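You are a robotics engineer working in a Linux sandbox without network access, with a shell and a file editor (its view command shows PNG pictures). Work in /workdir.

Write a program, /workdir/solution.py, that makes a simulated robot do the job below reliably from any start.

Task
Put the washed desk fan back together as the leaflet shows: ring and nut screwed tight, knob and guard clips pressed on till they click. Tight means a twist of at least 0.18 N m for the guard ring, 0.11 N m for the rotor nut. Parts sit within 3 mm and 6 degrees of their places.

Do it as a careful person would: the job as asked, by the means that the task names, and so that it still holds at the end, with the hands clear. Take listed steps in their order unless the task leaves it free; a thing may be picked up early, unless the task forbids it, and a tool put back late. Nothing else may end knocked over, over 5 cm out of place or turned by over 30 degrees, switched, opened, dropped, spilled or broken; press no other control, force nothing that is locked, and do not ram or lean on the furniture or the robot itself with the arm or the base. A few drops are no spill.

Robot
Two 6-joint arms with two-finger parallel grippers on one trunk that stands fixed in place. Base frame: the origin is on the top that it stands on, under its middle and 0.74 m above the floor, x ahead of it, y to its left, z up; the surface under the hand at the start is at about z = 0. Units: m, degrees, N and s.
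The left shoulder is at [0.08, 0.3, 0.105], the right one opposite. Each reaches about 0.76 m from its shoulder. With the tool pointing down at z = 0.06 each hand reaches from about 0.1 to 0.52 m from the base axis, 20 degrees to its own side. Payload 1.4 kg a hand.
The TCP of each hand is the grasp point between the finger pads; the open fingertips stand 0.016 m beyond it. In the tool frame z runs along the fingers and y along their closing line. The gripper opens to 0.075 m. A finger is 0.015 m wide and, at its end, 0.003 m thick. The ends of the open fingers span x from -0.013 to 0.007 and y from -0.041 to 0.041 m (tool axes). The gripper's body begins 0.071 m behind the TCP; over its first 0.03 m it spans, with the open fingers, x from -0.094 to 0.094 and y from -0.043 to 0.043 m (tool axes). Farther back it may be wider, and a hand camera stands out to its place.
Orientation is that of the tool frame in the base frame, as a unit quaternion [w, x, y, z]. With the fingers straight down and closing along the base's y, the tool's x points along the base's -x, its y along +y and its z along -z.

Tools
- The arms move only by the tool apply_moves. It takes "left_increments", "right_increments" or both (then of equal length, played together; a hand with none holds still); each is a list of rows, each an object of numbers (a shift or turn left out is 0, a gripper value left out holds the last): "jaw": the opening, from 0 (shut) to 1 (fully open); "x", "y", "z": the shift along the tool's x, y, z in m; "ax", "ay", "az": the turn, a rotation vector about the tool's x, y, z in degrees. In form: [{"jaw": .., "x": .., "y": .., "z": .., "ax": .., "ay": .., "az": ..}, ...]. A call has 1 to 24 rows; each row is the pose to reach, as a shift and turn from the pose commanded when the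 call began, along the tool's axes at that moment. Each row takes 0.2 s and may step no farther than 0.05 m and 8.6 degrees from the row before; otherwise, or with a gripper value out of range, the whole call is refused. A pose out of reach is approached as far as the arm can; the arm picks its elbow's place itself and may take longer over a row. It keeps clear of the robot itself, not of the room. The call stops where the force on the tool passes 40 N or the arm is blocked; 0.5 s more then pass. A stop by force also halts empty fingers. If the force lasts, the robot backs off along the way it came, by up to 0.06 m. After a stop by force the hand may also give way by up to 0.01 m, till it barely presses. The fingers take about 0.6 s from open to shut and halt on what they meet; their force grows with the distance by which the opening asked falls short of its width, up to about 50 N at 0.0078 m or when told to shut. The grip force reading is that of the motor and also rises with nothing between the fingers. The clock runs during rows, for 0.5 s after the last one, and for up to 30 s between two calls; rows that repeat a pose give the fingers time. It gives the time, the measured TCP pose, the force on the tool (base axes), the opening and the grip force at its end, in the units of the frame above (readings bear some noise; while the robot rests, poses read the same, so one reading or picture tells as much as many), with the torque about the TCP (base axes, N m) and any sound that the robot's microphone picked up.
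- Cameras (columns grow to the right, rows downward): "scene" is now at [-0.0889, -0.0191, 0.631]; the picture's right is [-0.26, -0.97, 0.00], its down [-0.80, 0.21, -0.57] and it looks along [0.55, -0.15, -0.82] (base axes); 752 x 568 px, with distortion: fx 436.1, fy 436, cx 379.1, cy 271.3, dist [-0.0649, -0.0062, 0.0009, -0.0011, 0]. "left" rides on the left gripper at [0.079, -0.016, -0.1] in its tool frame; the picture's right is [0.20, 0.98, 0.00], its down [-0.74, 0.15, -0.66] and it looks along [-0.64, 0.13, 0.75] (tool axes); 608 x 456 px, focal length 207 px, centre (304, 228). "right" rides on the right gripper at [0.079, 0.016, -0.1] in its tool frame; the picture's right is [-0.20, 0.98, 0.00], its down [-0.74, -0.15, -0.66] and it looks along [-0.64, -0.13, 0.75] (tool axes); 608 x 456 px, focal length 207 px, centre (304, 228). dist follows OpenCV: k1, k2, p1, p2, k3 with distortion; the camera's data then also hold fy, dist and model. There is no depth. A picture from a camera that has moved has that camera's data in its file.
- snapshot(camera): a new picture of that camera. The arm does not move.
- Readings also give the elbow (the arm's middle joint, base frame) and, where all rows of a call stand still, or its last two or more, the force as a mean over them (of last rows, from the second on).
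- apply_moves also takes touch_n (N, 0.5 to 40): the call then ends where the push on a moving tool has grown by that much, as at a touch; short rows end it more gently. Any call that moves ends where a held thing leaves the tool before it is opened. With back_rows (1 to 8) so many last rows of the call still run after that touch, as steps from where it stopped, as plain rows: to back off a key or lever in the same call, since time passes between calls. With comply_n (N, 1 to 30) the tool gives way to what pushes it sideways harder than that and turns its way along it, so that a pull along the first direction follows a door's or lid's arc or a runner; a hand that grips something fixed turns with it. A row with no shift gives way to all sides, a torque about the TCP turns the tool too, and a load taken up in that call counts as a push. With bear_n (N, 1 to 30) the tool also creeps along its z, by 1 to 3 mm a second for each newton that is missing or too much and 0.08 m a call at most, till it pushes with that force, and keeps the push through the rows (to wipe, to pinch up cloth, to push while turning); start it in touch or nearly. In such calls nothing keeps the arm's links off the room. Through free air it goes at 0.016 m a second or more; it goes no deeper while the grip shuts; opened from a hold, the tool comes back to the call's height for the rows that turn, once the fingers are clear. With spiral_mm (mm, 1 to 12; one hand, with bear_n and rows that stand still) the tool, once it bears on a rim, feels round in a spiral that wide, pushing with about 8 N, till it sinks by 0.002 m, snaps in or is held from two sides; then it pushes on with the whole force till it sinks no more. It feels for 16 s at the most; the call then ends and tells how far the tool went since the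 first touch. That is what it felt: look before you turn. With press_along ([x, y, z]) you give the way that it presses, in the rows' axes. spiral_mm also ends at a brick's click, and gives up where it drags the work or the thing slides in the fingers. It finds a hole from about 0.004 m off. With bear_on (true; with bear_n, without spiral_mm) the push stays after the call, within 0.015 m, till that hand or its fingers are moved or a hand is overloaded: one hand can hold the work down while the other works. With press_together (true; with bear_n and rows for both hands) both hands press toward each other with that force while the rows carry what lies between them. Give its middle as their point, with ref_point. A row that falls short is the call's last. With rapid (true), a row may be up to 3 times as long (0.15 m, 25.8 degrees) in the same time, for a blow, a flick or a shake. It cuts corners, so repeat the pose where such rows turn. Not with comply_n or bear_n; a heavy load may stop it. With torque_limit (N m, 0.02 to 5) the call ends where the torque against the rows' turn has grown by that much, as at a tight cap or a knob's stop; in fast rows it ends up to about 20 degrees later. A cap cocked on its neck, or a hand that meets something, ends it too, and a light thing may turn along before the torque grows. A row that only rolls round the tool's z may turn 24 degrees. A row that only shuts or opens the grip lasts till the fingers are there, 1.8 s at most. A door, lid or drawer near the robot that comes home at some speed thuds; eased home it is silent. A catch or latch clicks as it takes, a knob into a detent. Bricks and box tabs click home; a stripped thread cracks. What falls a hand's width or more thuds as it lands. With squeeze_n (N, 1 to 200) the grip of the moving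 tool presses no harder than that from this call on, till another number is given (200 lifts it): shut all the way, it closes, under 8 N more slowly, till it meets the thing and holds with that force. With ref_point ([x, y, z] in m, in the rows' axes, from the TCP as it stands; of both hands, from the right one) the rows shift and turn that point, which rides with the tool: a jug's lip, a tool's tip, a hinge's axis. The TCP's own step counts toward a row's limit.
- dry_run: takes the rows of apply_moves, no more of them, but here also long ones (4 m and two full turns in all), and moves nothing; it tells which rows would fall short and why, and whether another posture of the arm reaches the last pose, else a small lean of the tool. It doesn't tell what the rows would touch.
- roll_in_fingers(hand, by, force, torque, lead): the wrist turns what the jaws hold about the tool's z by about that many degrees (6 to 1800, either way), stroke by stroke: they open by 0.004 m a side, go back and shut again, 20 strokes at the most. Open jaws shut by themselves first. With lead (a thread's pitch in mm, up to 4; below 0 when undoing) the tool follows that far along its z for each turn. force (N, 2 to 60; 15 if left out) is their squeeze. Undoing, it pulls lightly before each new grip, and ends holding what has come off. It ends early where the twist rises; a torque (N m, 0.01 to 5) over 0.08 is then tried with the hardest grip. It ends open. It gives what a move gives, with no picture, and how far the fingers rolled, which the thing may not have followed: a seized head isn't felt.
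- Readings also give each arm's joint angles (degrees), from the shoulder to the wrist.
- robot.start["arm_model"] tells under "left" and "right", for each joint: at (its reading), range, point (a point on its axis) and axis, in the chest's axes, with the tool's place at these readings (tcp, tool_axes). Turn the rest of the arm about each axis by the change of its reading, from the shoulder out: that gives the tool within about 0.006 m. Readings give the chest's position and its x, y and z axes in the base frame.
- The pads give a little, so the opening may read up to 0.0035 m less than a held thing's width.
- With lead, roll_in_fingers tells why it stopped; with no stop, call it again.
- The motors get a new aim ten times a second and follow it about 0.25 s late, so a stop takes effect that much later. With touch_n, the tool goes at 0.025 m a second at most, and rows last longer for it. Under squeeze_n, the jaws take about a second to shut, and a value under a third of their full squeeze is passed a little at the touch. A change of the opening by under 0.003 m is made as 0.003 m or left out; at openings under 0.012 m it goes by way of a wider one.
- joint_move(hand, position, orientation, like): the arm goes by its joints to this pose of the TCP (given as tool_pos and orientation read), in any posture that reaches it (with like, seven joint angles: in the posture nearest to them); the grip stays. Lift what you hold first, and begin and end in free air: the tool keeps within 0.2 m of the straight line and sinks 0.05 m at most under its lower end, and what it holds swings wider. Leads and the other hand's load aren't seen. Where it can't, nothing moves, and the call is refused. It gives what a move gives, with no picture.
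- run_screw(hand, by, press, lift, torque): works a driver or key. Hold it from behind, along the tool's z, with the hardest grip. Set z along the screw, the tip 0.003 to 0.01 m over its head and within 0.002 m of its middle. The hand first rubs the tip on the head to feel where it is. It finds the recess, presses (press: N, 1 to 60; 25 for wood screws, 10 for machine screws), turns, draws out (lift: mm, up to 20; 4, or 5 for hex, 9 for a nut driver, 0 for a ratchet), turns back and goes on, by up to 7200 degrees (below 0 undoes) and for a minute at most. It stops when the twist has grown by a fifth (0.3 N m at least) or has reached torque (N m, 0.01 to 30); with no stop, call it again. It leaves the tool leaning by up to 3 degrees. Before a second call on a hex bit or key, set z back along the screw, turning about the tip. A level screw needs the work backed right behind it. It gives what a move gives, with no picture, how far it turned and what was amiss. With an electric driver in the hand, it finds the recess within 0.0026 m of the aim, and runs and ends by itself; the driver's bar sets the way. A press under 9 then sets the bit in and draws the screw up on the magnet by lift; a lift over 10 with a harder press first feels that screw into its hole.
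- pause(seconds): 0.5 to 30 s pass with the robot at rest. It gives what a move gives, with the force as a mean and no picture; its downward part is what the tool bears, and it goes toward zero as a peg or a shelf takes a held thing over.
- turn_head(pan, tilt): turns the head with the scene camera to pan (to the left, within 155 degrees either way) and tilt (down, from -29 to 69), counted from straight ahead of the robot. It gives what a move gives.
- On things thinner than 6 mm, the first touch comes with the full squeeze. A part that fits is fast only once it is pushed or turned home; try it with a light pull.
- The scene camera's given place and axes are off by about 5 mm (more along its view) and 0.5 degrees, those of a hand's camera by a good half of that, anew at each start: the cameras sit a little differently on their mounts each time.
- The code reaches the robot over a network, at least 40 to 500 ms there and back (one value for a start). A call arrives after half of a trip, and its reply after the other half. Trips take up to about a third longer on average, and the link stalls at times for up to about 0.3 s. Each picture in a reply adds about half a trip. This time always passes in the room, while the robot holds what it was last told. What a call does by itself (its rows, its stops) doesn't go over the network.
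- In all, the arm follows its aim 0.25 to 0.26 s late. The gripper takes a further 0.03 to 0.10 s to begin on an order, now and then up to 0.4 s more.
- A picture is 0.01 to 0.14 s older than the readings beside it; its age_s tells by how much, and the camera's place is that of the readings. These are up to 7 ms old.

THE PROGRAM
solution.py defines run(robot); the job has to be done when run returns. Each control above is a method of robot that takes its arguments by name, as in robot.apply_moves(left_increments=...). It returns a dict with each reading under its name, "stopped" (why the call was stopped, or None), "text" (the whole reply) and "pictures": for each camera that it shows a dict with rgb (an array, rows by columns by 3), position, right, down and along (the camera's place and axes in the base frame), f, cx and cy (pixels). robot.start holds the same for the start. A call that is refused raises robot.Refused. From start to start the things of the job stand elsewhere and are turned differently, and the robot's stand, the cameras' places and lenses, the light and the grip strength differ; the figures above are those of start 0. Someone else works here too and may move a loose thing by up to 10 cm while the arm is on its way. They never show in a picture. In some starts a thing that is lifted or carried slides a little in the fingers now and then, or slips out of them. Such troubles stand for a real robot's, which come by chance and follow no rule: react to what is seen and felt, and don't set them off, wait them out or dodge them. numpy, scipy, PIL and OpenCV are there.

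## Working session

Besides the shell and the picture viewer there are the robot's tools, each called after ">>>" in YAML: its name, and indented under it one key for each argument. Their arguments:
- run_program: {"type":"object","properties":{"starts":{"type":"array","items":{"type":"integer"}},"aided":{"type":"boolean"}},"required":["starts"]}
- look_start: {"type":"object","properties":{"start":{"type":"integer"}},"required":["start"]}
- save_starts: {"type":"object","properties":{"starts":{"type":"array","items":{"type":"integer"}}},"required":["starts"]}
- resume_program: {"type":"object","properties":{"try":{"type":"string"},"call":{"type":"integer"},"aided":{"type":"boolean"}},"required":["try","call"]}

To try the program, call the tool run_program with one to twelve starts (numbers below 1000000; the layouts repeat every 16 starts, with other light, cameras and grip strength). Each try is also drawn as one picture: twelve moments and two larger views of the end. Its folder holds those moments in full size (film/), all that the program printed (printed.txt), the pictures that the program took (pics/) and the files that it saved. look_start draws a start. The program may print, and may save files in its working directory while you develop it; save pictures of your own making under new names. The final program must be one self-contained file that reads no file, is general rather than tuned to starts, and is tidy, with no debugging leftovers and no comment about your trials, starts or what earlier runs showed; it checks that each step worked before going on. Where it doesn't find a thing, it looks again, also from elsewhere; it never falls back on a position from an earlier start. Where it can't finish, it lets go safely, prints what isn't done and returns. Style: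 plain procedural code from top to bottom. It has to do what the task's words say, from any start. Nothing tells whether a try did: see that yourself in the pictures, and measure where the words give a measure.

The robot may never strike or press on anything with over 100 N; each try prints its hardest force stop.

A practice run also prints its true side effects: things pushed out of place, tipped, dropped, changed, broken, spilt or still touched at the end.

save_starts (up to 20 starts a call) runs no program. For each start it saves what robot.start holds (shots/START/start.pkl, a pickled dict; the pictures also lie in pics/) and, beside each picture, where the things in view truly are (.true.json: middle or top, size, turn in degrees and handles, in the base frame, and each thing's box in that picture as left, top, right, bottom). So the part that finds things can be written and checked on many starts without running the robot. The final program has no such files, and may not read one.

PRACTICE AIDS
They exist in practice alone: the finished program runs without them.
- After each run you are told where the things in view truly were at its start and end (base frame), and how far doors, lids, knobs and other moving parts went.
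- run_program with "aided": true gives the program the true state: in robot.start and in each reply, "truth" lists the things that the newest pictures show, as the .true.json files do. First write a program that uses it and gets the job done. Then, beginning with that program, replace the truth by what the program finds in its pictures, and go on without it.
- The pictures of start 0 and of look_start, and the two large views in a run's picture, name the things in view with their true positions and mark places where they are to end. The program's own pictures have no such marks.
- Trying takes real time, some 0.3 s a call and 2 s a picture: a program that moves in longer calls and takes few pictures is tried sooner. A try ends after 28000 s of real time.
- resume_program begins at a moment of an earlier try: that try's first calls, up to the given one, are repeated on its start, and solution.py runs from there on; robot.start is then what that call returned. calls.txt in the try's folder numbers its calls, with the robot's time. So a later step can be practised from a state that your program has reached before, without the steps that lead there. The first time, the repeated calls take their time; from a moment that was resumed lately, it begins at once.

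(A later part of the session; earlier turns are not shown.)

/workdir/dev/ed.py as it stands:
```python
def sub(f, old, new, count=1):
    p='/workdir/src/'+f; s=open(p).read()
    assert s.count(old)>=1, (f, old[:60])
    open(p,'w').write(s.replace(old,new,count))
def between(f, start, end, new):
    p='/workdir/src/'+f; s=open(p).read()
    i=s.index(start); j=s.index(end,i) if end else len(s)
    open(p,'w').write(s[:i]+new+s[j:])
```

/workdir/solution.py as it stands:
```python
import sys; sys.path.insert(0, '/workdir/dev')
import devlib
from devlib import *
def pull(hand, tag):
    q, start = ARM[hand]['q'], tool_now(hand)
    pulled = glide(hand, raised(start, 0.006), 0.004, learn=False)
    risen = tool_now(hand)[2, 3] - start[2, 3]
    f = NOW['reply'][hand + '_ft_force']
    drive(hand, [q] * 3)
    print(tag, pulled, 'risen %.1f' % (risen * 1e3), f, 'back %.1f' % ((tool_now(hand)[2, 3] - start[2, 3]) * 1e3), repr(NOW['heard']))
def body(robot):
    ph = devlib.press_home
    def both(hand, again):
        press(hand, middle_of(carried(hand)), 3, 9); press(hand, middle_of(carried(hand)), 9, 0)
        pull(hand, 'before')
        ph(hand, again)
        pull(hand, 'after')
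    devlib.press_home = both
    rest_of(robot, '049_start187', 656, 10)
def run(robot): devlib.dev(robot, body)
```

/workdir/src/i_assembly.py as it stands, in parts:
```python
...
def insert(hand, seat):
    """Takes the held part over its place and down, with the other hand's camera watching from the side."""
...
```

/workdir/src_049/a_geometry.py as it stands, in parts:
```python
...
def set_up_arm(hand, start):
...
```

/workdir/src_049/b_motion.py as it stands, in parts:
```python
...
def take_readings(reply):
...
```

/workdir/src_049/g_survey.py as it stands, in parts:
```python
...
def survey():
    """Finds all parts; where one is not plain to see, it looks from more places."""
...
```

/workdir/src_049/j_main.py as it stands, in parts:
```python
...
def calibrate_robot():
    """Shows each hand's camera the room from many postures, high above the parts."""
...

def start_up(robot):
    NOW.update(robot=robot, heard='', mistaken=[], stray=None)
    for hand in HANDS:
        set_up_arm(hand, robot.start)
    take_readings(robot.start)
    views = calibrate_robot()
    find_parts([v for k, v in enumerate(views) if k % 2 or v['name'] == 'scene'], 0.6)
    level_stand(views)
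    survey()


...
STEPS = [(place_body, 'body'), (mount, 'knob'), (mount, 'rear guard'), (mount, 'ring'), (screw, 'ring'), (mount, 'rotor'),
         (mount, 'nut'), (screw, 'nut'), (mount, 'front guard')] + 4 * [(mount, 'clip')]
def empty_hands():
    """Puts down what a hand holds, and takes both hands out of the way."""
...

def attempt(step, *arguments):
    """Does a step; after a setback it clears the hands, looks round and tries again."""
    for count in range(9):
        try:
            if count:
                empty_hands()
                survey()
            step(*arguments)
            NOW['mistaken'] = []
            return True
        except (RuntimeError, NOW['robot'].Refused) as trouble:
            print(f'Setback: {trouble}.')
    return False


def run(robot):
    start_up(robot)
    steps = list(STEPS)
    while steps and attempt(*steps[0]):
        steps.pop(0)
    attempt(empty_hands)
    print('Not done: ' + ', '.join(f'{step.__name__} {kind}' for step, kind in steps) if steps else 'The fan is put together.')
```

```bash
cd /workdir && cat src/f_planning.py src/g_survey.py
```

```text
# ---------------------------------------------------------------- planning
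# The arms and their loads are balls; what stands on the table is upright posts.

FINGER_BALLS = np.array([(3.5, 1.5, 13.5, 2.5), (-3.5, 1.5, 13.5, 2.5), (4, 2, 9, 3), (-8, 2, 9.5, 3), (3, 3, 4, 4.5),
                         (-11.5, 3, 4, 4.5), (2, 4, -5, 6), (-8, 4, -5, 6), (-18, 4, -5, 6), (-1, 6, -20, 9), (-16, 6, -20, 9),
                         (-30, 6, -21, 9), (-4, 9, -42, 13), (-25, 9, -42, 13), (-47, 9, -42, 13)]) * MM
PALM_BALLS = np.array([*[(x, y, -80, 24) for x in (-10, -45, -80) for y in (-28, 0, 28)], (-44, 0, -115, 42),
                       (25, 0, -105, 18), (55, 0, -108, 18)]) * MM
LINK = 0.045   # the radius of an arm's links
MAST = np.array([0, 0, 0.05, 0.7])
RIM = 0.011    # the height of the trays


def part(kind):
    return next((t for t in WORLD if t['kind'] == kind), None)


def others_of(*things):
    return [t for t in WORLD if not any(t is u for u in things)]


def missing(kind):
    """How many parts of this kind are still to go on the body."""
    return (4 if kind == 'clip' else 1) - sum(t['kind'] == kind for t in FITTED)


def fan_shape():
    """The body with the parts on it. The rear guard has some play, so once that is on, it alone tells the turn."""
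    form = SHAPES['body'] if missing('rear guard') else plain(SHAPES['body'], 0.01)
    for item in FITTED:
        shown = plain(item['shape'], {'knob': 0., 'rotor': 0.01}.get(item['kind'], 1.))
        if item['kind'] == 'front guard':
            shown.update(solids=shown['solids'] + [DOME], wires=item['shape']['wires'])
        form = joined(form, dict(plain(shown), solids=[]) if 'turned' in item else shown, item['seat'])
    return form


def other_hand(hand):
    return HANDS[hand == 'left']


def posts_of(things):
    rows = [MAST]
    for item in things:
        posts = item['shape']['posts']
        tops = apply(item['pose'], posts[:, [0, 1, 3]])
        grown = posts[:, 2] + (0.008 if lean_of(item['pose']) > 0.5 else 0)
        rows += list(np.c_[tops[:, :2], grown, np.maximum(tops[:, 2], item['pose'][2, 3] + posts[:, 2] * math.sin(lean_of(item['pose'])))])
    return np.array(rows)


def hand_balls(hand, opening):
    finger = FINGER_BALLS + [0, opening / 2, 0, 0]
    return np.vstack([finger, finger * [1, -1, 1, 1], PALM_BALLS, [*ARM[hand]['camera'][:3, 3] + [0.006, 0, -0.005], 0.02]])


def load_balls(hand):
    load = ARM[hand]['load']
    if load is None:
        return np.zeros((0, 4))
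    form = load['shape']
    points = np.vstack([form['edges'][::5, 0]] + [s['points'][::3] for s in form['solids']])
    points = points[::1 + len(points) // 90]
    return np.c_[apply(load['grip'], points), np.full(len(points), 2 * MM)]


def arm_balls(hand, q, carried):
    """The balls of an arm at these angles; carried are those that ride with the tool."""
    tool, points, _ = chain(hand, link_angles(hand, q))
    wrist = apply(tool, WRIST)
    links = np.vstack([np.linspace(points[1], points[2], 8)[2:-1], np.linspace(points[2], points[3], 6),
                       wrist, wrist + 1.5 * (points[4] - wrist)])
    balls = np.vstack([np.c_[apply(tool, carried[:, :3]), carried[:, 3]], np.c_[links, np.full(len(links), LINK)]])
    balls[:, :3] = apply(footing(hand), balls[:, :3])
    return balls


def surroundings(hand, ignore=()):
    """The posts, and the balls of the other arm."""
    other = other_hand(hand)
    posts = np.vstack([posts_of(others_of(*ignore, *[ARM[h]['load'] for h in HANDS])), FLOOR['heaps']])
    carried = np.vstack([hand_balls(other, finger_gap(other)), load_balls(other)])
    return posts, arm_balls(other, ARM[other]['q'], carried)


def ball_room(balls, others):
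    return (np.linalg.norm(balls[:, None, :3] - others[:, :3], axis=2) - others[:, 3]).min(1)


def post_room(balls, posts):
    """How far each ball's middle is from the nearest post."""
    across = np.linalg.norm(balls[:, None, :2] - posts[:, :2], axis=2) - posts[:, 2]
    above = balls[:, 2:3] - posts[:, 3]
    return (np.hypot(np.maximum(across, 0), np.maximum(above, 0)) + np.minimum(np.maximum(across, above), 0)).min(1, initial=1.)


def clearance(balls, posts, others, floor=RIM):
    """The least room round these balls. The floor counts for the small ones; the large ones stay above the trays."""
    x, y, z, radius = balls.T
    shoulders = np.array([(*ARM[h]['point'][0, :2], *rest) for h in HANDS for rest in ((0.04, 0.04), (0.105, 0.055))])
    to_arm = np.minimum(ball_room(balls, others), np.where(radius < LINK, ball_room(balls, shoulders), 1.)) - 0.01
    to_leaflet = (FLOOR['back'] - x) * 0.91 + np.minimum(z, 0.4) * 0.42
    to_sides = np.minimum(FLOOR['side']['left'] - y, FLOOR['side']['right'] + y)
    to_floor = z - np.where(radius > 7 * MM, RIM, floor)
    return float((np.minimum.reduce([post_room(balls, posts), to_arm, to_leaflet, to_sides, to_floor]) - radius).min())


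def roomy(hand, q, room=0.012):
    return q is not None and clearance(arm_balls(hand, q, hand_balls(hand, finger_gap(hand))), *surroundings(hand)) > room


def posture(hand, point, heading, tilt, offset=(0, 0, 0)):
    """Motor angles with this offset from the TCP at the point; the fingers lean farther out if they must."""
    for extra in range(0, 60, 3):
        axes = hand_axes(heading, tilt + extra * DEG)
        q = motor_angles(hand, pose(point - axes @ np.array(offset, float), axes))
        if margin(hand, q) > 3 * DEG:
            return q
    return None


def ways_out(hand, q):
    """Postures above this one, from which the arm may swing."""
    tool = true_tool(hand, q)
    place, side = tool[:3, 3], bearing(hand, tool[:3, 3])
    heading, tilt = heading_of(tool), tilt_of(tool)
    found = [q]
    for height in (0.12, 0.18, 0.24, 0.3, 0.36):
        if height > place[2] + 0.02:
            found.append(posture(hand, np.append(place[:2], height), side + wrap(heading - side) * (1 if height < 0.2 else 0.5), tilt))
    for height in (0.2, 0.28, 0.36):
        found.append(posture(hand, around(hand, side, min(0.22, reach(hand, place)), height), side, 0.3))
    return [q for q in found if q is not None]


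def route(hand, goal):
    """Corners of a path to these motor angles that keeps clear of everything, or None."""
    start, room = ARM[hand]['q'], surroundings(hand)
    carried = np.vstack([hand_balls(hand, finger_gap(hand)), load_balls(hand)])
    free = lambda q: clearance(arm_balls(hand, q, carried), *room)
    at_start, at_goal, least = free(start), free(goal), min(margin(hand, start), margin(hand, goal), 2 * DEG) - 2 * DEG
    length = lambda a, b: norm((a - b) * [0.4, 0.45, 0.35, 0.2, 0.15, 0.06])
    known = {}

    def passable(a, b, wide):
        key = a.tobytes(), b.tobytes(), wide
        if key not in known:
            steps = np.linspace(a, b, 2 + int(length(a, b) / 0.012))[1:]
            known[key] = all(free(q) > min(wide, at_start - 0.003 + 0.2 * length(q, start), at_goal - 0.003 + 0.2 * length(q, goal))
                             and margin(hand, q) > least for q in steps[np.argsort(np.arange(len(steps)) % 4, kind='stable')])
        return known[key]

    first, last = ways_out(hand, start), ways_out(hand, goal)
    ways = [[start, a, b, goal] for a in first for b in last]
    ways += [[start, a, c, d, b, goal] for a in first[1:3] for c in first[-3:] for d in last[-3:] for b in last[1:3]]
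    for wide, count in ((0.025, 0), (0.012, 0), (0.012, 30), (0.005, 30)):
        draws = np.random.default_rng(0).normal((start + goal) / 2, 0.3 + np.abs(start - goal) / 2, (8 * count, 6))
        detours = [[start, a, c, b, goal] for c in [c for c in draws if margin(hand, c) > 0.1 and free(c) > 0.03][:count]
                   for a in first[:3] for b in last[:3]]
        for way in sorted(ways + detours, key=lambda way: sum(map(length, way, way[1:]))):
            legs = [(a, b) for a, b in zip(way, way[1:]) if a is not b]
            if all(passable(a, b, wide) for a, b in legs):
                return [start] + [b for _, b in legs]
    return None


def travel(hand, goal):
    corners = route(hand, goal) if goal is not None else None
    return corners is not None and drive(hand, paced(hand, corners, 0.025 if ARM[hand]['load'] else 0.035), learn=True)


def parked(hand):
    """A posture out of the other arm's way, as far to the side as there is room."""
    for angle in np.radians((60, 45, 30, 15)) * (1 if hand == 'left' else -1):
        q = posture(hand, around(hand, angle, 0.19, 0.26), angle, 0.5)
        balls = arm_balls(hand, q, hand_balls(hand, FULL_GAP))
        if (np.abs(balls[:, 1]) + balls[:, 3]).max() < FLOOR['side'][hand] - 0.02:
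            break
    return q


def park(hand):
    return norm(parked(hand) - ARM[hand]['q']) < 4 * DEG or travel(hand, parked(hand))


# ------------------------------------------------------------------ survey
# A part is found where dots inside it show its colours and dots round it show table or tray.

TRAY_FLOOR = 0.005
TONES = dict(wood=(0, 0), tray=(-0.23, 0.35), green=(-0.39, 0.17), orange=(0.24, -0.15), cream=(-0.125, 0.19),
             cloth=(0, 0.6))    # log red and log blue over green, beyond those of the table's wood
CELL = 0.003
GRID = np.stack(np.meshgrid(np.arange(0.08, 0.62, CELL), np.arange(-0.78, 0.78, CELL), [0.], indexing='ij'), -1)[:, :, 0]
TABLE = GRID.reshape(-1, 3)
BALL = np.array([(x, y, z) for x in (-1, 0, 1) for y in (-1, 0, 1) for z in (-1, 0, 1) if x or y or z], float)
BALL /= np.linalg.norm(BALL, axis=1)[:, None]


def dots(radius, z, count=8, angles=None):
    angles = np.arange(count) * 360 / count if angles is None else np.add.outer([0, 90, 180, 270], angles).ravel()
    return at_height(np.c_[np.cos(angles * DEG), np.sin(angles * DEG)] * radius, z)


def base_dots(inset, z):
    outline = base_outline(inset)
    corner = outline[(outline @ circle(1, count=12).T).argmax(0)]
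    return at_height(np.vstack([corner, (corner + np.roll(corner, 1, 0)) / 2]), z)


LOOKS = {
    'body': [('green', dots(28, 18)), ('green', base_dots(8, 18)), ('green', dots(30, 100)), ('floor', base_dots(-14, 10))],
    'front guard': [('green', dots(16, 46)), ('cream', dots(88, 4, 20)), ('cream', dots(107, 3, angles=[43, 47])),
                    ('floor', dots(102, 3, angles=[0, 25, 65]))],
    'rear guard': [('cream', dots(88, 45, 16)), ('cream', np.vstack([dots(22, 3, 4), dots(31, 3, angles=[45])])),
                   ('cream', dots(101, 46, angles=[43, 47])),
                   ('floor', np.vstack([dots(102, 45, angles=[0, 25, 65]), dots(7, 2, 4)]))],
    'rotor': [('green', dots(12, 28)), ('green', np.vstack([dots(60, 8, angles=[-10, 10, 30]), dots(35, 10, angles=[5])])),
              ('floor', np.vstack([dots(64, 8, angles=[55]), dots(90, 8, 12)]))],
    'ring': [('orange', dots(17.5, 9, 10)), ('floor', dots(32, 6, 12))],
    'nut': [('orange', np.vstack([dots(10, 12), dots(3, 12, 3)])), ('floor', dots(26, 10, 12))],
    'knob': [('cream', np.vstack([dots(8.5, 14), dots(3, 14, 3)])), ('floor', dots(23, 8, 12))],
    'clip': [('green', dots(4, 9, 6)), ('floor', dots(16, 7, 10))]}


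def read_map(view, image, points):
    """The image's values where these points of the room are seen; nought where they are not."""
    local = apply(inv(view['pose']), np.reshape(points, (-1, 3)))
    pixels = to_pixels(view, local)
    seen = inside(view, pixels) & (local[:, 2] > 0.03)
    columns, rows = np.round(pixels * seen[:, None]).astype(int).T
    return (image[rows, columns].T * seen).T.reshape(np.shape(points)[:-1] + image.shape[2:])


def blank_out(view, hulls):
    """Makes the view's colour maps silent on what the hulls of these sets of points cover."""
    covered = np.zeros(view['rgb'].shape[:2], np.uint8)
    for points in hulls:
        local = apply(inv(view['pose']), points)
        if local[:, 2].max() > 0.02:
            pixels = np.clip(to_pixels(view, np.maximum(local, [-9, -9, 0.02])), -9000, 9000)
            cv2.fillConvexPoly(covered, cv2.convexHull(np.int32(pixels)), 1)
    covered = cv2.dilate(covered, np.ones((3, 3))) > 0
    for image in view['maps'].values():
        image[covered] = 0


def arm_hulls(view):
    hulls = [apply(place, s['points']) for place, s in blockers(view, [])]
    for hand, (q, _, _) in view['arms'].items():
        tool, points, _ = chain(hand, link_angles(hand, q))
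        joints = [points[0] * [1, 1, 0], *points[1:4], points[5], *apply(tool, [(-0.044, 0, -0.115), (0.07, 0, -0.11)])]
        if hand != view['name']:
            hulls += [np.vstack([a + 0.045 * BALL, b + 0.045 * BALL]) for a, b in zip(joints, joints[1:])]
    return hulls


def map_colours(view):
    """Notes in the view how much each pixel looks like each of the tones."""
    log = np.log(cv2.GaussianBlur(view['rgb'].astype(np.float32), (0, 0), 0.7) + 6)
    tone = np.stack([log[..., 0] - log[..., 1], log[..., 2] - log[..., 1], log[..., 1]], -1)
    table = read_map(view, tone, TABLE[::23])
    table = table[(table[:, 0] > 0.08) & (table[:, 1] < -0.2)]
    tone -= np.median(table, 0) if len(table) > 30 else np.array([0.19, -0.3, 5.], np.float32)
    near = np.stack([-((tone[..., :2] - np.float32(t)) ** 2).sum(2) / (2 * 0.06 ** 2) for t in TONES.values()])
    near = np.exp(near - near.max(0))
    maps = view['maps'] = dict(zip(TONES, near / near.sum(0)))
    bright = np.clip((tone[..., 2] + 0.1) / 0.2, 0, 1)
    maps['cream'], maps['tray'] = (maps['cream'] + maps['tray']) * bright, maps['tray'] * (1 - bright)
    maps['floor'] = maps['wood'] + maps['tray']
    blank_out(view, arm_hulls(view))


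def claim(views, item):
    form = item['shape']
    hulls = [s['points'] for s in form['solids']] + [np.vstack([form['edges'][:, 0], form['wires'][:, 0]])]
    for view in views:
        blank_out(view, [apply(item['pose'], points) for points in hulls])


def likeness(views, groups, places, yaw=0.):
    """How well the dots agree with the views, for a part at each of these places: from -1 to 1."""
    total, weight = 0., 0.3
    for view in views:
        maps, votes = view['maps'], []
        for colour, points in groups:
            against = maps[groups[0][0] if colour == 'floor' else 'floor']
            votes.append(read_map(view, maps[colour] - against, places[:, None] + points @ rot(UP * yaw).T))
        heard = np.min([np.abs(v).mean(1) for v in votes], 0)
        total, weight = total + heard * np.mean([v.mean(1) for v in votes], 0), weight + heard
    return total / weight


def spot_part(views, kind):
    """The likeliest pose of a part of this kind on the table, and how likely it is."""
    groups, folds = LOOKS[kind], SHAPES[kind]['folds']
    places = TABLE + UP * (0. if kind == 'body' else 0.003)
    shows = sum(read_map(v, cv2.blur(v['maps'][groups[0][0]], (3, 3)), places + groups[0][1][0]) for v in views)
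    places = places[(shows > 0.15) & (places[:, 0] < (0.52 if folds else 0.57))]
    if not len(places):
        return np.eye(4), 0.
    if folds:
        places = places[np.argsort(-likeness(views, groups[:2], places))[:1500 if kind == 'body' else 400]]
    yaws = np.arange(0, 360 / folds, 6 if folds == 4 else 10) * DEG if folds else [0.]
    merits = np.array([likeness(views, groups, places, yaw) for yaw in yaws])
    for mistaken in (place for other, place in NOW['mistaken'] if other == kind):
        merits[:, np.linalg.norm(places[:, :2] - mistaken[:2], axis=1) < 0.025] *= 0.7
    turn, best = np.unravel_index(merits.argmax(), merits.shape)
    return upright(places[best] * [1, 1, 0], yaws[turn]), float(merits.max())


def map_floor(views):
    """Notes for each cell of the table how deep it lies within bare wood, a tray or cloth."""
    votes = np.stack([sum(read_map(v, v['maps'][tone], GRID + UP * 0.004) for v in views) for tone in ('wood', 'tray', 'cloth')])
    votes = ndimage.uniform_filter(votes, (1, 5, 5))
    nearest = ndimage.distance_transform_edt(votes.max(0) < 0.4, return_distances=False, return_indices=True)
    label = votes.argmax(0)[tuple(nearest)]
    cloth, trays = ndimage.binary_opening(label == 2, iterations=4), np.zeros(label.shape, np.uint8)
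    patches, count = ndimage.label(ndimage.binary_opening(label == 1, np.ones((25, 25))))
    for k in range(1, count + 1):
        box = cv2.minAreaRect(np.int32(np.argwhere(patches == k)[:, ::-1]))
        cv2.fillConvexPoly(trays, np.int32(np.round(cv2.boxPoints(box))), 1)
    for tone, area in (('tray', trays > 0), ('cloth', cloth), ('wood', ~cloth & (trays == 0))):
        FLOOR[tone] = CELL * ndimage.distance_transform_edt(area)
    cells = GRID[::8, ::8][FLOOR['cloth'][::8, ::8] > 0.015]
    FLOOR['heaps'] = np.c_[cells[:, :2], np.full(len(cells), 0.015), np.minimum(0.14, 2 * depth_in('cloth', cells))]


def depth_in(tone, points):
    cells = np.round((np.asarray(points)[..., :2] - GRID[0, 0, :2]) / CELL).astype(int)
    cells = np.clip(cells, 0, np.array(GRID.shape[:2]) - 1)
    return FLOOR[tone][cells[..., 0], cells[..., 1]]


def floor_height(point):
    return TRAY_FLOOR if depth_in('tray', point) > 0 else 0.


def map_rims(views, item):
    """Notes as posts where a tray's rim passes this part, from close views of it."""
    steps = np.arange(-0.075, 0.075, MM)
    cells = np.stack(np.meshgrid(steps, steps, [0.], indexing='ij'), -1)[:, :, 0] + item['pose'][:3, 3] * [1, 1, 0]
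    for view in views:
        map_colours(view)
    claim(views, item)
    tray, wood = (np.array([[read_map(v, v['maps'][tone], cells + UP * z) for z in (0.002, RIM - 0.002)] for v in views])
                  for tone in ('tray', 'wood'))
    area = (tray.min(1).sum(0) > 0.5 + 2 * wood.max(1).sum(0)) & (depth_in('wood', cells) < 0.012)
    points = cells[ndimage.binary_opening(area, np.ones((7, 7)))][:, :2]
    FLOOR['rims'] = np.zeros((0, 4))
    if len(points):
        sides = ConvexHull(points).equations
        beyond = (cells[..., :2] @ sides[:, :2].T + sides[:, 2]).max(-1)
        near = np.linalg.norm(cells - item['pose'][:3, 3], axis=-1) < 0.05
        rim = cells[(np.abs(beyond - 2.2 * MM) < 0.5 * MM) & near & (depth_in('tray', cells) < 0.018)]
        level = np.clip(underside(item, item['pose']) - floor_height(item['pose'][:3, 3]), 0, 3 * MM)
        FLOOR['rims'] = np.c_[rim[:, :2], np.full(len(rim), 2.5 * MM), np.full(len(rim), RIM + level)]


def find_parts(views, least):
    """Finds the loose parts in these views, and the body unless its place is sure; maps the floor round them."""
    for view in views:
        map_colours(view)
    found = [t for t in WORLD if t['kind'] == 'body' and t['fits'] > 0.3]
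    for kind in LOOKS:
        if kind == 'body' and found:
            claim(views, found[0])
            continue
        for _ in range(missing(kind)):
            place, merit = spot_part(views, kind)
            if merit < (0.25 if SHAPES[kind]['folds'] else least):
                break
            found.append(dict(thing(kind, place), merit=merit, shape=fan_shape() if kind == 'body' else SHAPES[kind]))
            claim(views, found[-1])
    map_floor(views)
    for item in found:
        item['pose'][2, 3] = floor_height(item['pose'][:3, 3]) * (item['kind'] != 'body')
    WORLD[:] = found
    x, y, radius, _ = posts_of(found).T
    FLOOR['back'] = max(FLOOR['back'], min(0.56, (x + radius).max() + 0.015))
    for hand, sign in zip(HANDS, (1, -1)):
        FLOOR['side'][hand] = max(FLOOR['side'][hand], (sign * y + radius).max() + 0.13)


def look_round(angles, pans):
    """Views of the table from the hands, at these bearings outward, and from the head."""
    views = []
    for hand, sign in zip(HANDS, (DEG, -DEG)):
        for angle in angles:
            q = posture(hand, around(hand, angle * sign, 0.2, 0.24), angle * sign, 0.2)
            if roomy(hand, q) and travel(hand, q):
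                views.append(look(hand))
        park(hand)
    for pan in pans:
        call('turn_head', pan=pan, tilt=58)
        views.append(look('scene'))
    return views


def seeing(views, item):
    """The views that show this thing, the sharpest first."""
    centre = raised(item['pose'], 0.03)[:3, 3]
    views = [v for v in views if inside(v, project(v, centre), 30) and apply(inv(v['pose']), centre)[2] > 0.05]
    return sorted(views, key=lambda v: norm(centre - v['pose'][:3, 3]) / v['f'][0])


def survey():
    """Finds all parts; where one is not plain to see, it looks from more places."""
    views, fan = look_round((-20, 15, 45), (0,)), part('body')
    if fan and (FITTED or fan['fits']):
        fit_fan(seeing(views, fan)[:3], [STEADY] * 3)
    find_parts(views, 0.6)
    if len(WORLD) + len(FITTED) < 11:
        views += look_round((-45, 0, 30, 70), (35, -35))
        find_parts(views, 0.35)
    if FITTED and part('body') and not part('body')['fits']:
        fit_fan(seeing(views, part('body'))[:3], [STEADY] * 3)
```

```bash
cd /workdir && python - <<'EOF'
import sys; sys.path.insert(0,'dev')
from ed import *
between('j_main.py', 'def start_up(robot):', '    views = calibrate_robot()', 'def get_bearings(_):\n')
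sub('j_main.py', 'def get_bearings(_):\n', 'def start_up():\n')
between('j_main.py', 'def attempt(step, *arguments):', None, '''def attempt(step, *arguments):
    """Does a step; after a setback it clears the hands, looks round and tries again."""
    for count in range(9):
        try:
            if count:
                empty_hands()
                survey()
            step(*arguments)
            NOW['mistaken'] = []
            return True
        except Exception as trouble:
            print(f'Setback: {trouble}.')
    return False


def run(robot):
    NOW.update(robot=robot, heard='', mistaken=[], stray=None)
    for hand in HANDS:
        set_up_arm(hand, robot.start)
    take_readings(robot.start)
    steps = list(STEPS)
    if attempt(start_up):
        while steps and attempt(*steps[0]):
            steps.pop(0)
    attempt(empty_hands)
    print('Not done: ' + ', '.join(f'{step.__name__} {kind}' for step, kind in steps) if steps else 'The fan is put together.')
''')
EOF
cat > dev/build.sh <<'EOF'
#!/bin/bash
cd /workdir && cat src/*.py > solution.py && python -c "import ast;ast.parse(open('solution.py').read())" && wc -l solution.py
EOF
chmod +x dev/build.sh; python dev/lint.py | grep -v "unused local"; cat src/d_shapes.py; ls v | head -50
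```

```text
unused {'blade'}
twice set()
2298 lines; longest 140


# ------------------------------------------------------------------ shapes
# A shape is made of convex solids, sharp edges and wires. Its origin is the middle of its
# underside; the body's lies under the motor, with x toward the knob. Sizes are given in mm.

def circle(radius, centre=(0, 0), count=0):
    angles = np.linspace(0, 2 * math.pi, count or int(np.clip(3 * radius, 24, 128)), endpoint=False)
    return np.c_[np.cos(angles), np.sin(angles)] * radius + centre


def square(half, count=12):
    side = np.c_[np.full(count, half), np.linspace(-half, half, count + 2)[1:-1]]
    return np.vstack([side @ rot(UP * k * math.pi / 2)[:2, :2].T for k in range(4)])


def corners(x0, x1, half, yaw=0.):
    return np.array([[x0, -half], [x1, -half], [x1, half], [x0, half]]) @ rot(UP * yaw)[:2, :2].T


def at_height(outline, z):
    return np.c_[outline, np.full(len(outline), z)] * MM


def solid(colour, points):
    planes = ConvexHull(points).equations
    return dict(colour=colour, points=points, planes=planes[np.unique(planes.round(4), axis=0, return_index=True)[1]],
                centre=points.mean(0), radius=np.linalg.norm(points - points.mean(0), axis=1).max())


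def slab(colour, outline, z0, z1):
    return solid(colour, np.vstack([at_height(outline, z0), at_height(outline, z1)]))


def lathe(colour, profile, centre=(0, 0)):
    count = len(circle(max(r for r, _ in profile)))
    return solid(colour, np.vstack([at_height(circle(r, centre, count), z) for r, z in profile]))


def edge(outline, z, side=1, face=1):
    """Where a level face (up 1, down -1) meets a wall (outer 1, inner -1): points, tangents and both normals."""
    points = at_height(outline, z)
    ahead, behind = np.roll(points, -1, 0) - points, points - np.roll(points, 1, 0)
    straight = np.abs(np.linalg.norm(ahead, axis=1) - np.linalg.norm(behind, axis=1)) < 1e-6
    along = (ahead + behind) / np.linalg.norm(ahead + behind, axis=1)[:, None]
    return np.stack([points, along, side * np.cross(along, UP), np.tile(face * UP, (len(points), 1))], 1)[straight]


def washer(outer, inner):
    """The edges of a round underside with a hole in it."""
    return [edge(circle(outer), 0, 1, -1), edge(circle(inner), 0, -1, -1)]


def hoop(radius, z):
    return edge(circle(radius), z)[:, :2]


def spokes(inner, outer, count):
    """Thirty-two wires between two (radius, height) places."""
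    profile = np.linspace(inner, outer, count) * MM
    points = np.c_[profile[:, 0], np.zeros(count), profile[:, 1]]
    one = np.stack([points, np.tile((points[-1] - points[0]) / norm(points[-1] - points[0]), (count, 1))], 1)
    return np.vstack([one @ rot(UP * (k + 0.5) * math.pi / 16).T for k in range(32)])


def shape(solids, edges, posts, wires=(), folds=0):
    """Posts: x, y, radius and top of what to keep clear of. Folds: in how many turns it looks the same; 0 for any."""
    return dict(solids=solids, edges=np.vstack(edges), posts=np.array(posts, float) * MM,
                wires=np.vstack([np.zeros((0, 2, 3)), *wires]), folds=folds)


def plain(form, within=0.):
    """The shape as a mere obstacle, but for what lies within this distance of its axis."""
    solids = [s if norm(s['centre'][:2]) < within else dict(s, colour=None) for s in form['solids']]
    return dict(form, solids=solids, edges=form['edges'][:None if within else 0], wires=form['wires'][:0])


def joined(form, part, place):
    """A shape with another one added at this place."""
    moved = lambda rows: np.concatenate([apply(place, rows[:, :1]), rows[:, 1:] @ place[:3, :3].T], 1)
    tops = apply(place, part['posts'][:, [0, 1, 3]])
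    return dict(solids=form['solids'] + [solid(s['colour'], apply(place, s['points'])) for s in part['solids']],
                edges=np.vstack([form['edges'], moved(part['edges'])]), wires=np.vstack([form['wires'], moved(part['wires'])]),
                posts=np.vstack([form['posts'], np.c_[tops[:, :2], part['posts'][:, 2], tops[:, 2]]]), folds=1)


def base_outline(inset):
    return np.vstack([circle(r - inset, (x, s * y), 48) for s in (1, -1) for x, y, r in ((104.3, 20, 33.5), (-33.7, 34, 36.6))])


def blade(yaw):
    face = np.array([(16, -6.6, 4.7), (34, -18.4, 4.4), (46, -22.7, 4.5), (59.3, -19.4, 4.7), (72.7, -3, 4), (71.2, 18, 10.4),
                    (62, 39, 18), (50, 43.2, 18), (40.7, 40.5, 19.4), (32, 30, 19.3), (16, 4.4, 18.2)]) * MM
    return solid('green', np.vstack([face, face - UP * 1.5 * MM]) @ rot(UP * yaw).T)


def rim(z0, z1):
    return [slab(None, corners(85.3, 89.6, 17, k * math.pi / 8), z0 + 0.5, z1 - 0.5) for k in range(16)]


KNOB_PIN = np.array([112.5, 0.])
LUGS = [math.pi / 4 + k * math.pi / 2 for k in range(4)]
PINS = [101 * np.array([math.cos(a), math.sin(a)]) for a in LUGS]
SHAPES = {
    'body': shape(
        [solid('green', np.vstack([at_height(base_outline(i), z) for i, z in ((0, 4), (0, 16), (1.2, 18.8), (4, 20))])),
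         lathe('green', [(23, 37), (33.6, 49), (36, 59), (36, 105)]),
         *[slab(None, corners(-13, 13, 5) + (0, y), 20, 82) for y in (-45, 45)],
         *[slab(None, corners(-12, 12, 12) + (0, y), 57, 82) for y in (-46, 46)],
         slab('cream', corners(-15, 15, 15), 105, 108.7), lathe('cream', [(13, 108.7), (13, 119.3), (12, 121)]),
         lathe('steel', [(6.3, 121), (6.3, 126.2)]), lathe('steel', [(3.9, 126.2), (3.9, 166.6), (2.7, 168)]),
         lathe('steel', [(3, 20), (3, 30), (1.6, 31.3)], KNOB_PIN)],
        [edge(circle(36), 105), edge(square(15), 108.7), edge(circle(6.3), 126.2)],
        [(-34, 34, 38, 20), (-34, -34, 38, 20), (20, 0, 68, 20), (60, 0, 61, 20), (104, 20, 35, 20), (104, -20, 35, 20),
         (0, 0, 37, 105), (0, 46, 17, 82), (0, -46, 17, 82), (0, 0, 21, 109), (0, 0, 13, 121), (0, 0, 6, 168),
         (*KNOB_PIN, 3, 31)], folds=1),
    'knob': shape([lathe('cream', [(13.1, 0), (13.1, 14.1), (11, 16)])],
                  [edge(circle(13.1), 14.1), edge(circle(11), 16), *washer(13.1, 3.2)], [(0, 0, 13, 16)]),
    'rear guard': shape(
        [part for a, pin in zip(LUGS, PINS) for part in
         (slab('cream', corners(89, 109, 7.8, a), 43, 48), lathe('cream', [(3, 48), (3, 60.6), (1.6, 62)], pin),
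          slab(None, corners(15.7, 27.5, 27.5, a - math.pi / 4), 0.3, 3.7))] + rim(42, 48),
        [edge(square(28, 16), 4), edge(square(15.2), 4, -1), edge(square(15.2), 0, -1, -1),
         edge(circle(91), 48), edge(circle(84.5), 48, -1), edge(circle(91), 42, 1, -1), edge(circle(84.5), 42, -1, -1)],
        [(0, 0, 85, 4), *[(*p, 12, 15) for p in circle(70, count=24)], *[(*p, 5, 48) for p in circle(86.5, count=48)],
         *[(*pin, 9, 48) for pin in PINS], *[(*pin, 3, 62) for pin in PINS]],
        [spokes((42, 5.9), (77, 13.7), 6), spokes((81, 16), (84.4, 35), 4), hoop(81, 12.5)], folds=4),
    'ring': shape([lathe('orange', [(21.7, 0), (21.7, 12)])], [edge(circle(21.8), 12), edge(circle(13.1), 12, -1)],
                  [(0, 0, 22, 12)]),
    'rotor': shape([lathe('green', [(18, 0), (18, 30)]), *[blade(k * math.pi / 2) for k in range(4)]],
                   [edge(circle(18), 30), edge(circle(4.1), 30, -1)], [(0, 0, 76, 21), (0, 0, 18, 30)], folds=4),
    'nut': shape([lathe('orange', [(14, 0), (14, 14), (12.1, 17), (7.7, 19), (3, 20)])], washer(14, 4.2), [(0, 0, 14, 20)]),
    'front guard': shape(
        [lathe('green', [(22, 33), (22, 46), (20.3, 48)]), *[lathe(None, [(8.6, 0), (8.6, 4)], pin) for pin in PINS]]
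        + rim(0, 6),
        [edge(circle(22), 46), edge(circle(91), 6), edge(circle(84.5), 6, -1), edge(circle(91), 0, 1, -1),
         *[edge(circle(r, pin), 4, side) for pin in PINS for r, side in ((8.7, 1), (3.2, -1))]],
        [(0, 0, 91, 7), (0, 0, 82, 25), (0, 0, 55, 30), (0, 0, 40, 33), (0, 0, 22, 48), *[(*pin, 9, 4) for pin in PINS]],
        [spokes((32, 31.3), (77, 23.9), 7), spokes((87.5, 11), (82.8, 18), 2), hoop(80, 23.8)], folds=4),
    'clip': shape([lathe('green', [(7.1, 0), (7.1, 13.5), (5, 15)])], [edge(circle(7.1), 13.5), edge(circle(5.4), 15), *washer(7.1, 3.2)],
                  [(0, 0, 7.5, 15)]),
}
DOME = lathe(None, [(84, 0), (84, 10), (78.5, 22), (30, 30)])    # fills the front guard, whose wires blur what lies behind


def gripper_solids(opening):
    """The fingers and the palm in the tool frame, a little oversize, for what they hide."""
    inner = [(-7, -1, 17.5), (7.5, -1, 17.5), (-46, -1, -26), (-70, -1, -60), (10.5, -1, -68)]
    outer = [(-7, 4.5, 17.5), (7.5, 4.5, 17.5), (-46, 16, -26), (-70, 22, -68), (10.5, 22, -68)]
    finger = np.array(inner + outer) * MM + [0, opening / 2, 0]
    return [solid(None, finger), solid(None, finger * [1, -1, 1]), slab(None, corners(-100, 11, 52), -105, -57)]
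a.png
b.png
ba.pkl
c.png
fit9.pkl
geo4.pkl
geo9.pkl
grip.png
leaf0.png
match.pkl
sc0.png
sc1.png
sc2.png
sc3.png
```

View /workdir/v/leaf0.png

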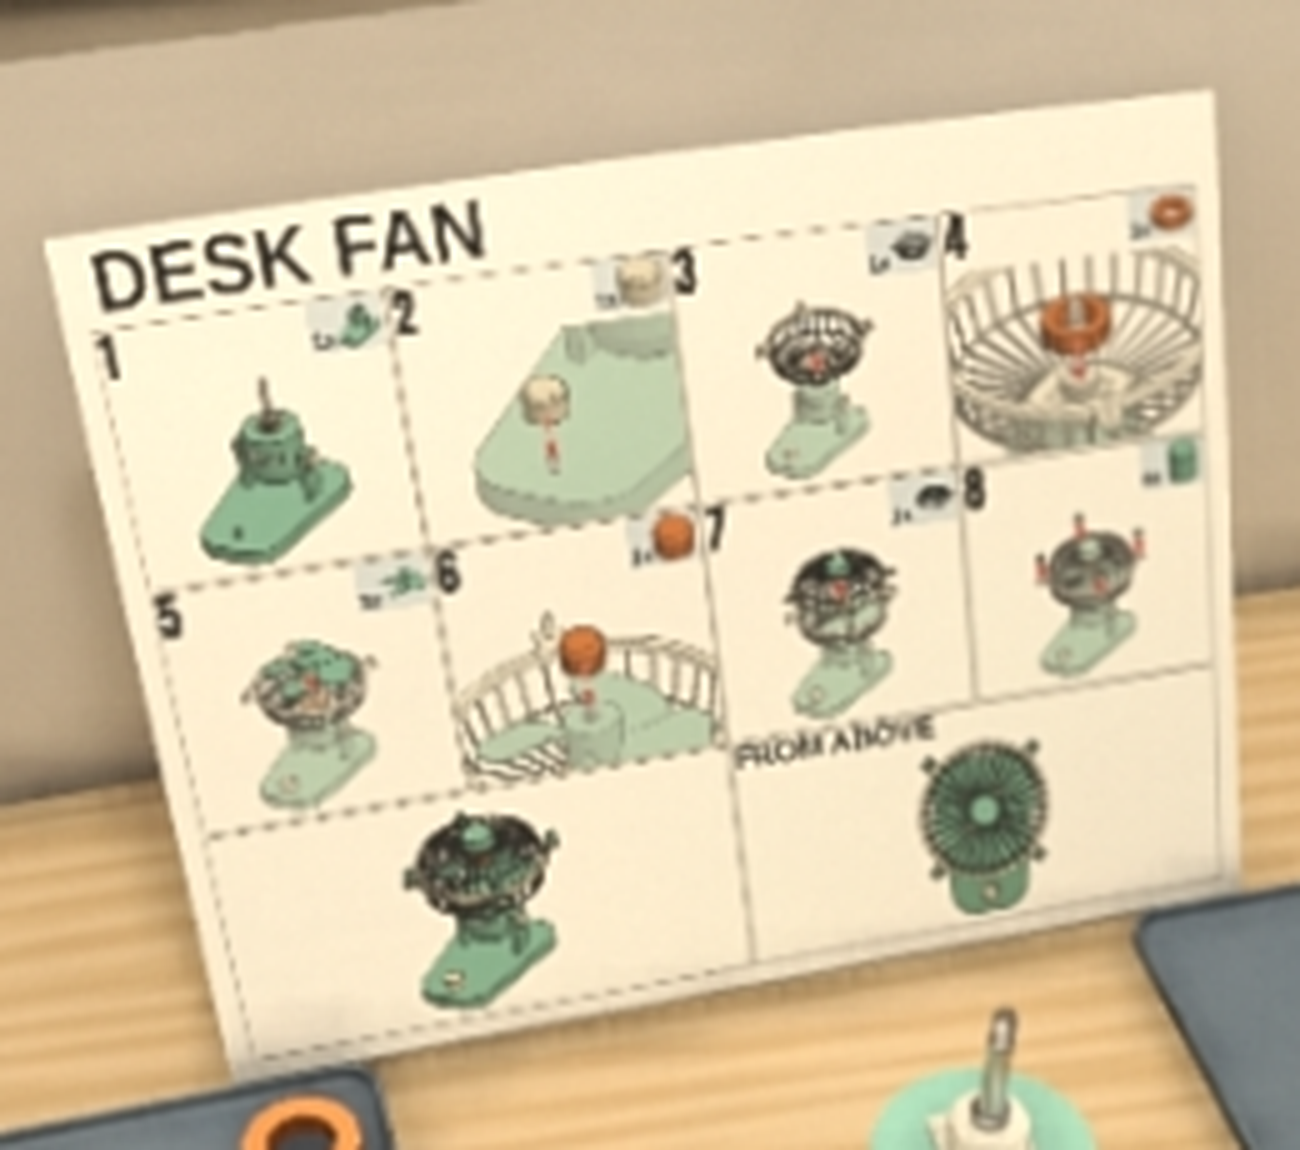

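View /workdir/runs/051_start187/film.png

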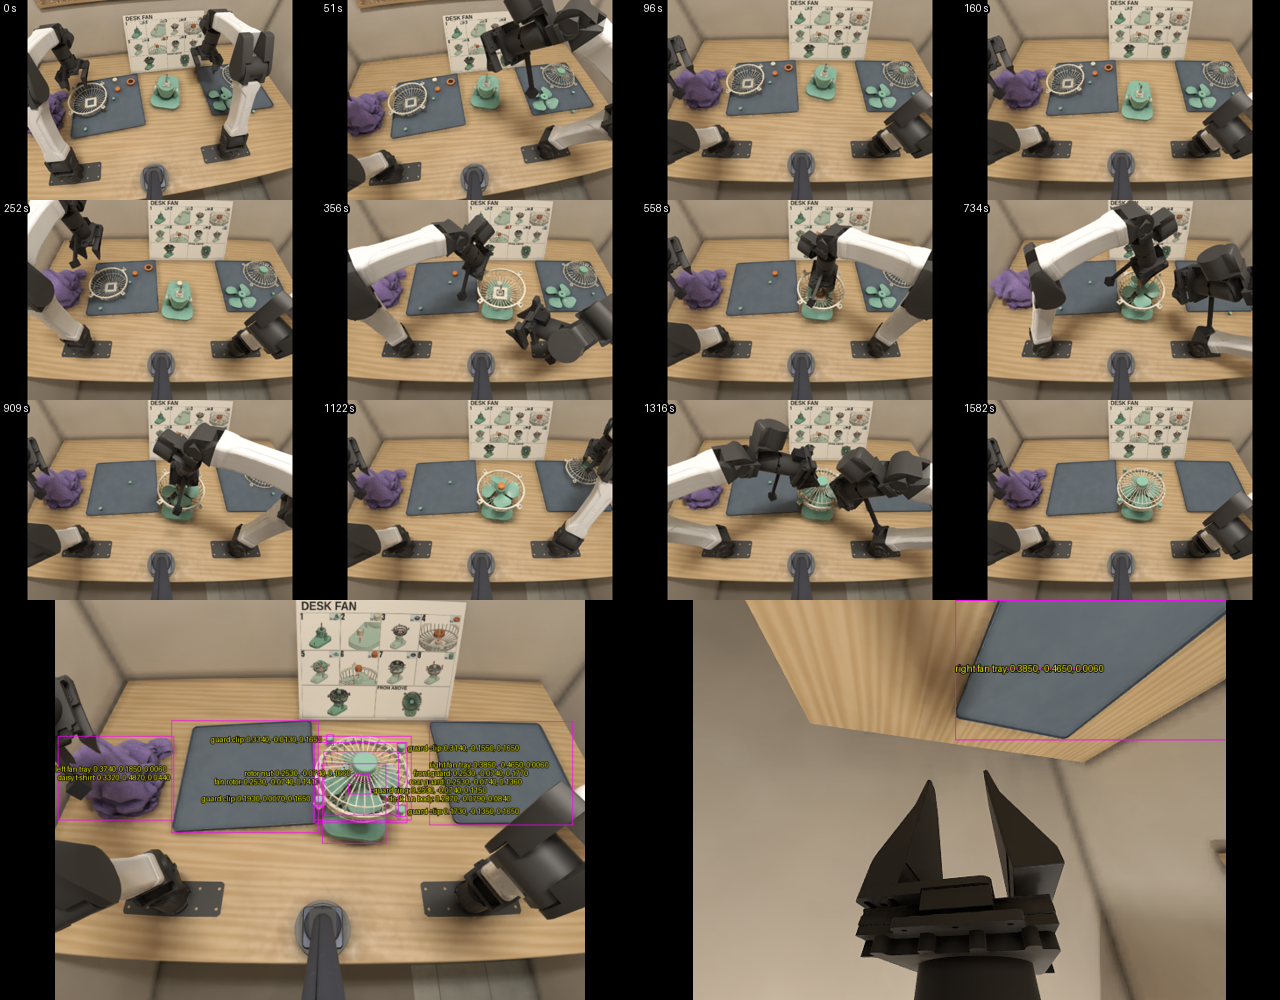

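```bash
cd /workdir && cp -r src src_052 && dev/build.sh && grep -n "^import\|^from\|open(\|devlib" solution.py
```

```text
2297 solution.py
2:import math
4:import cv2
5:import numpy as np
6:from scipy import ndimage, sparse
7:from scipy.linalg import block_diag
8:from scipy.sparse.csgraph import connected_components
9:from scipy.spatial import ConvexHull
10:from scipy.spatial.transform import Rotation
```

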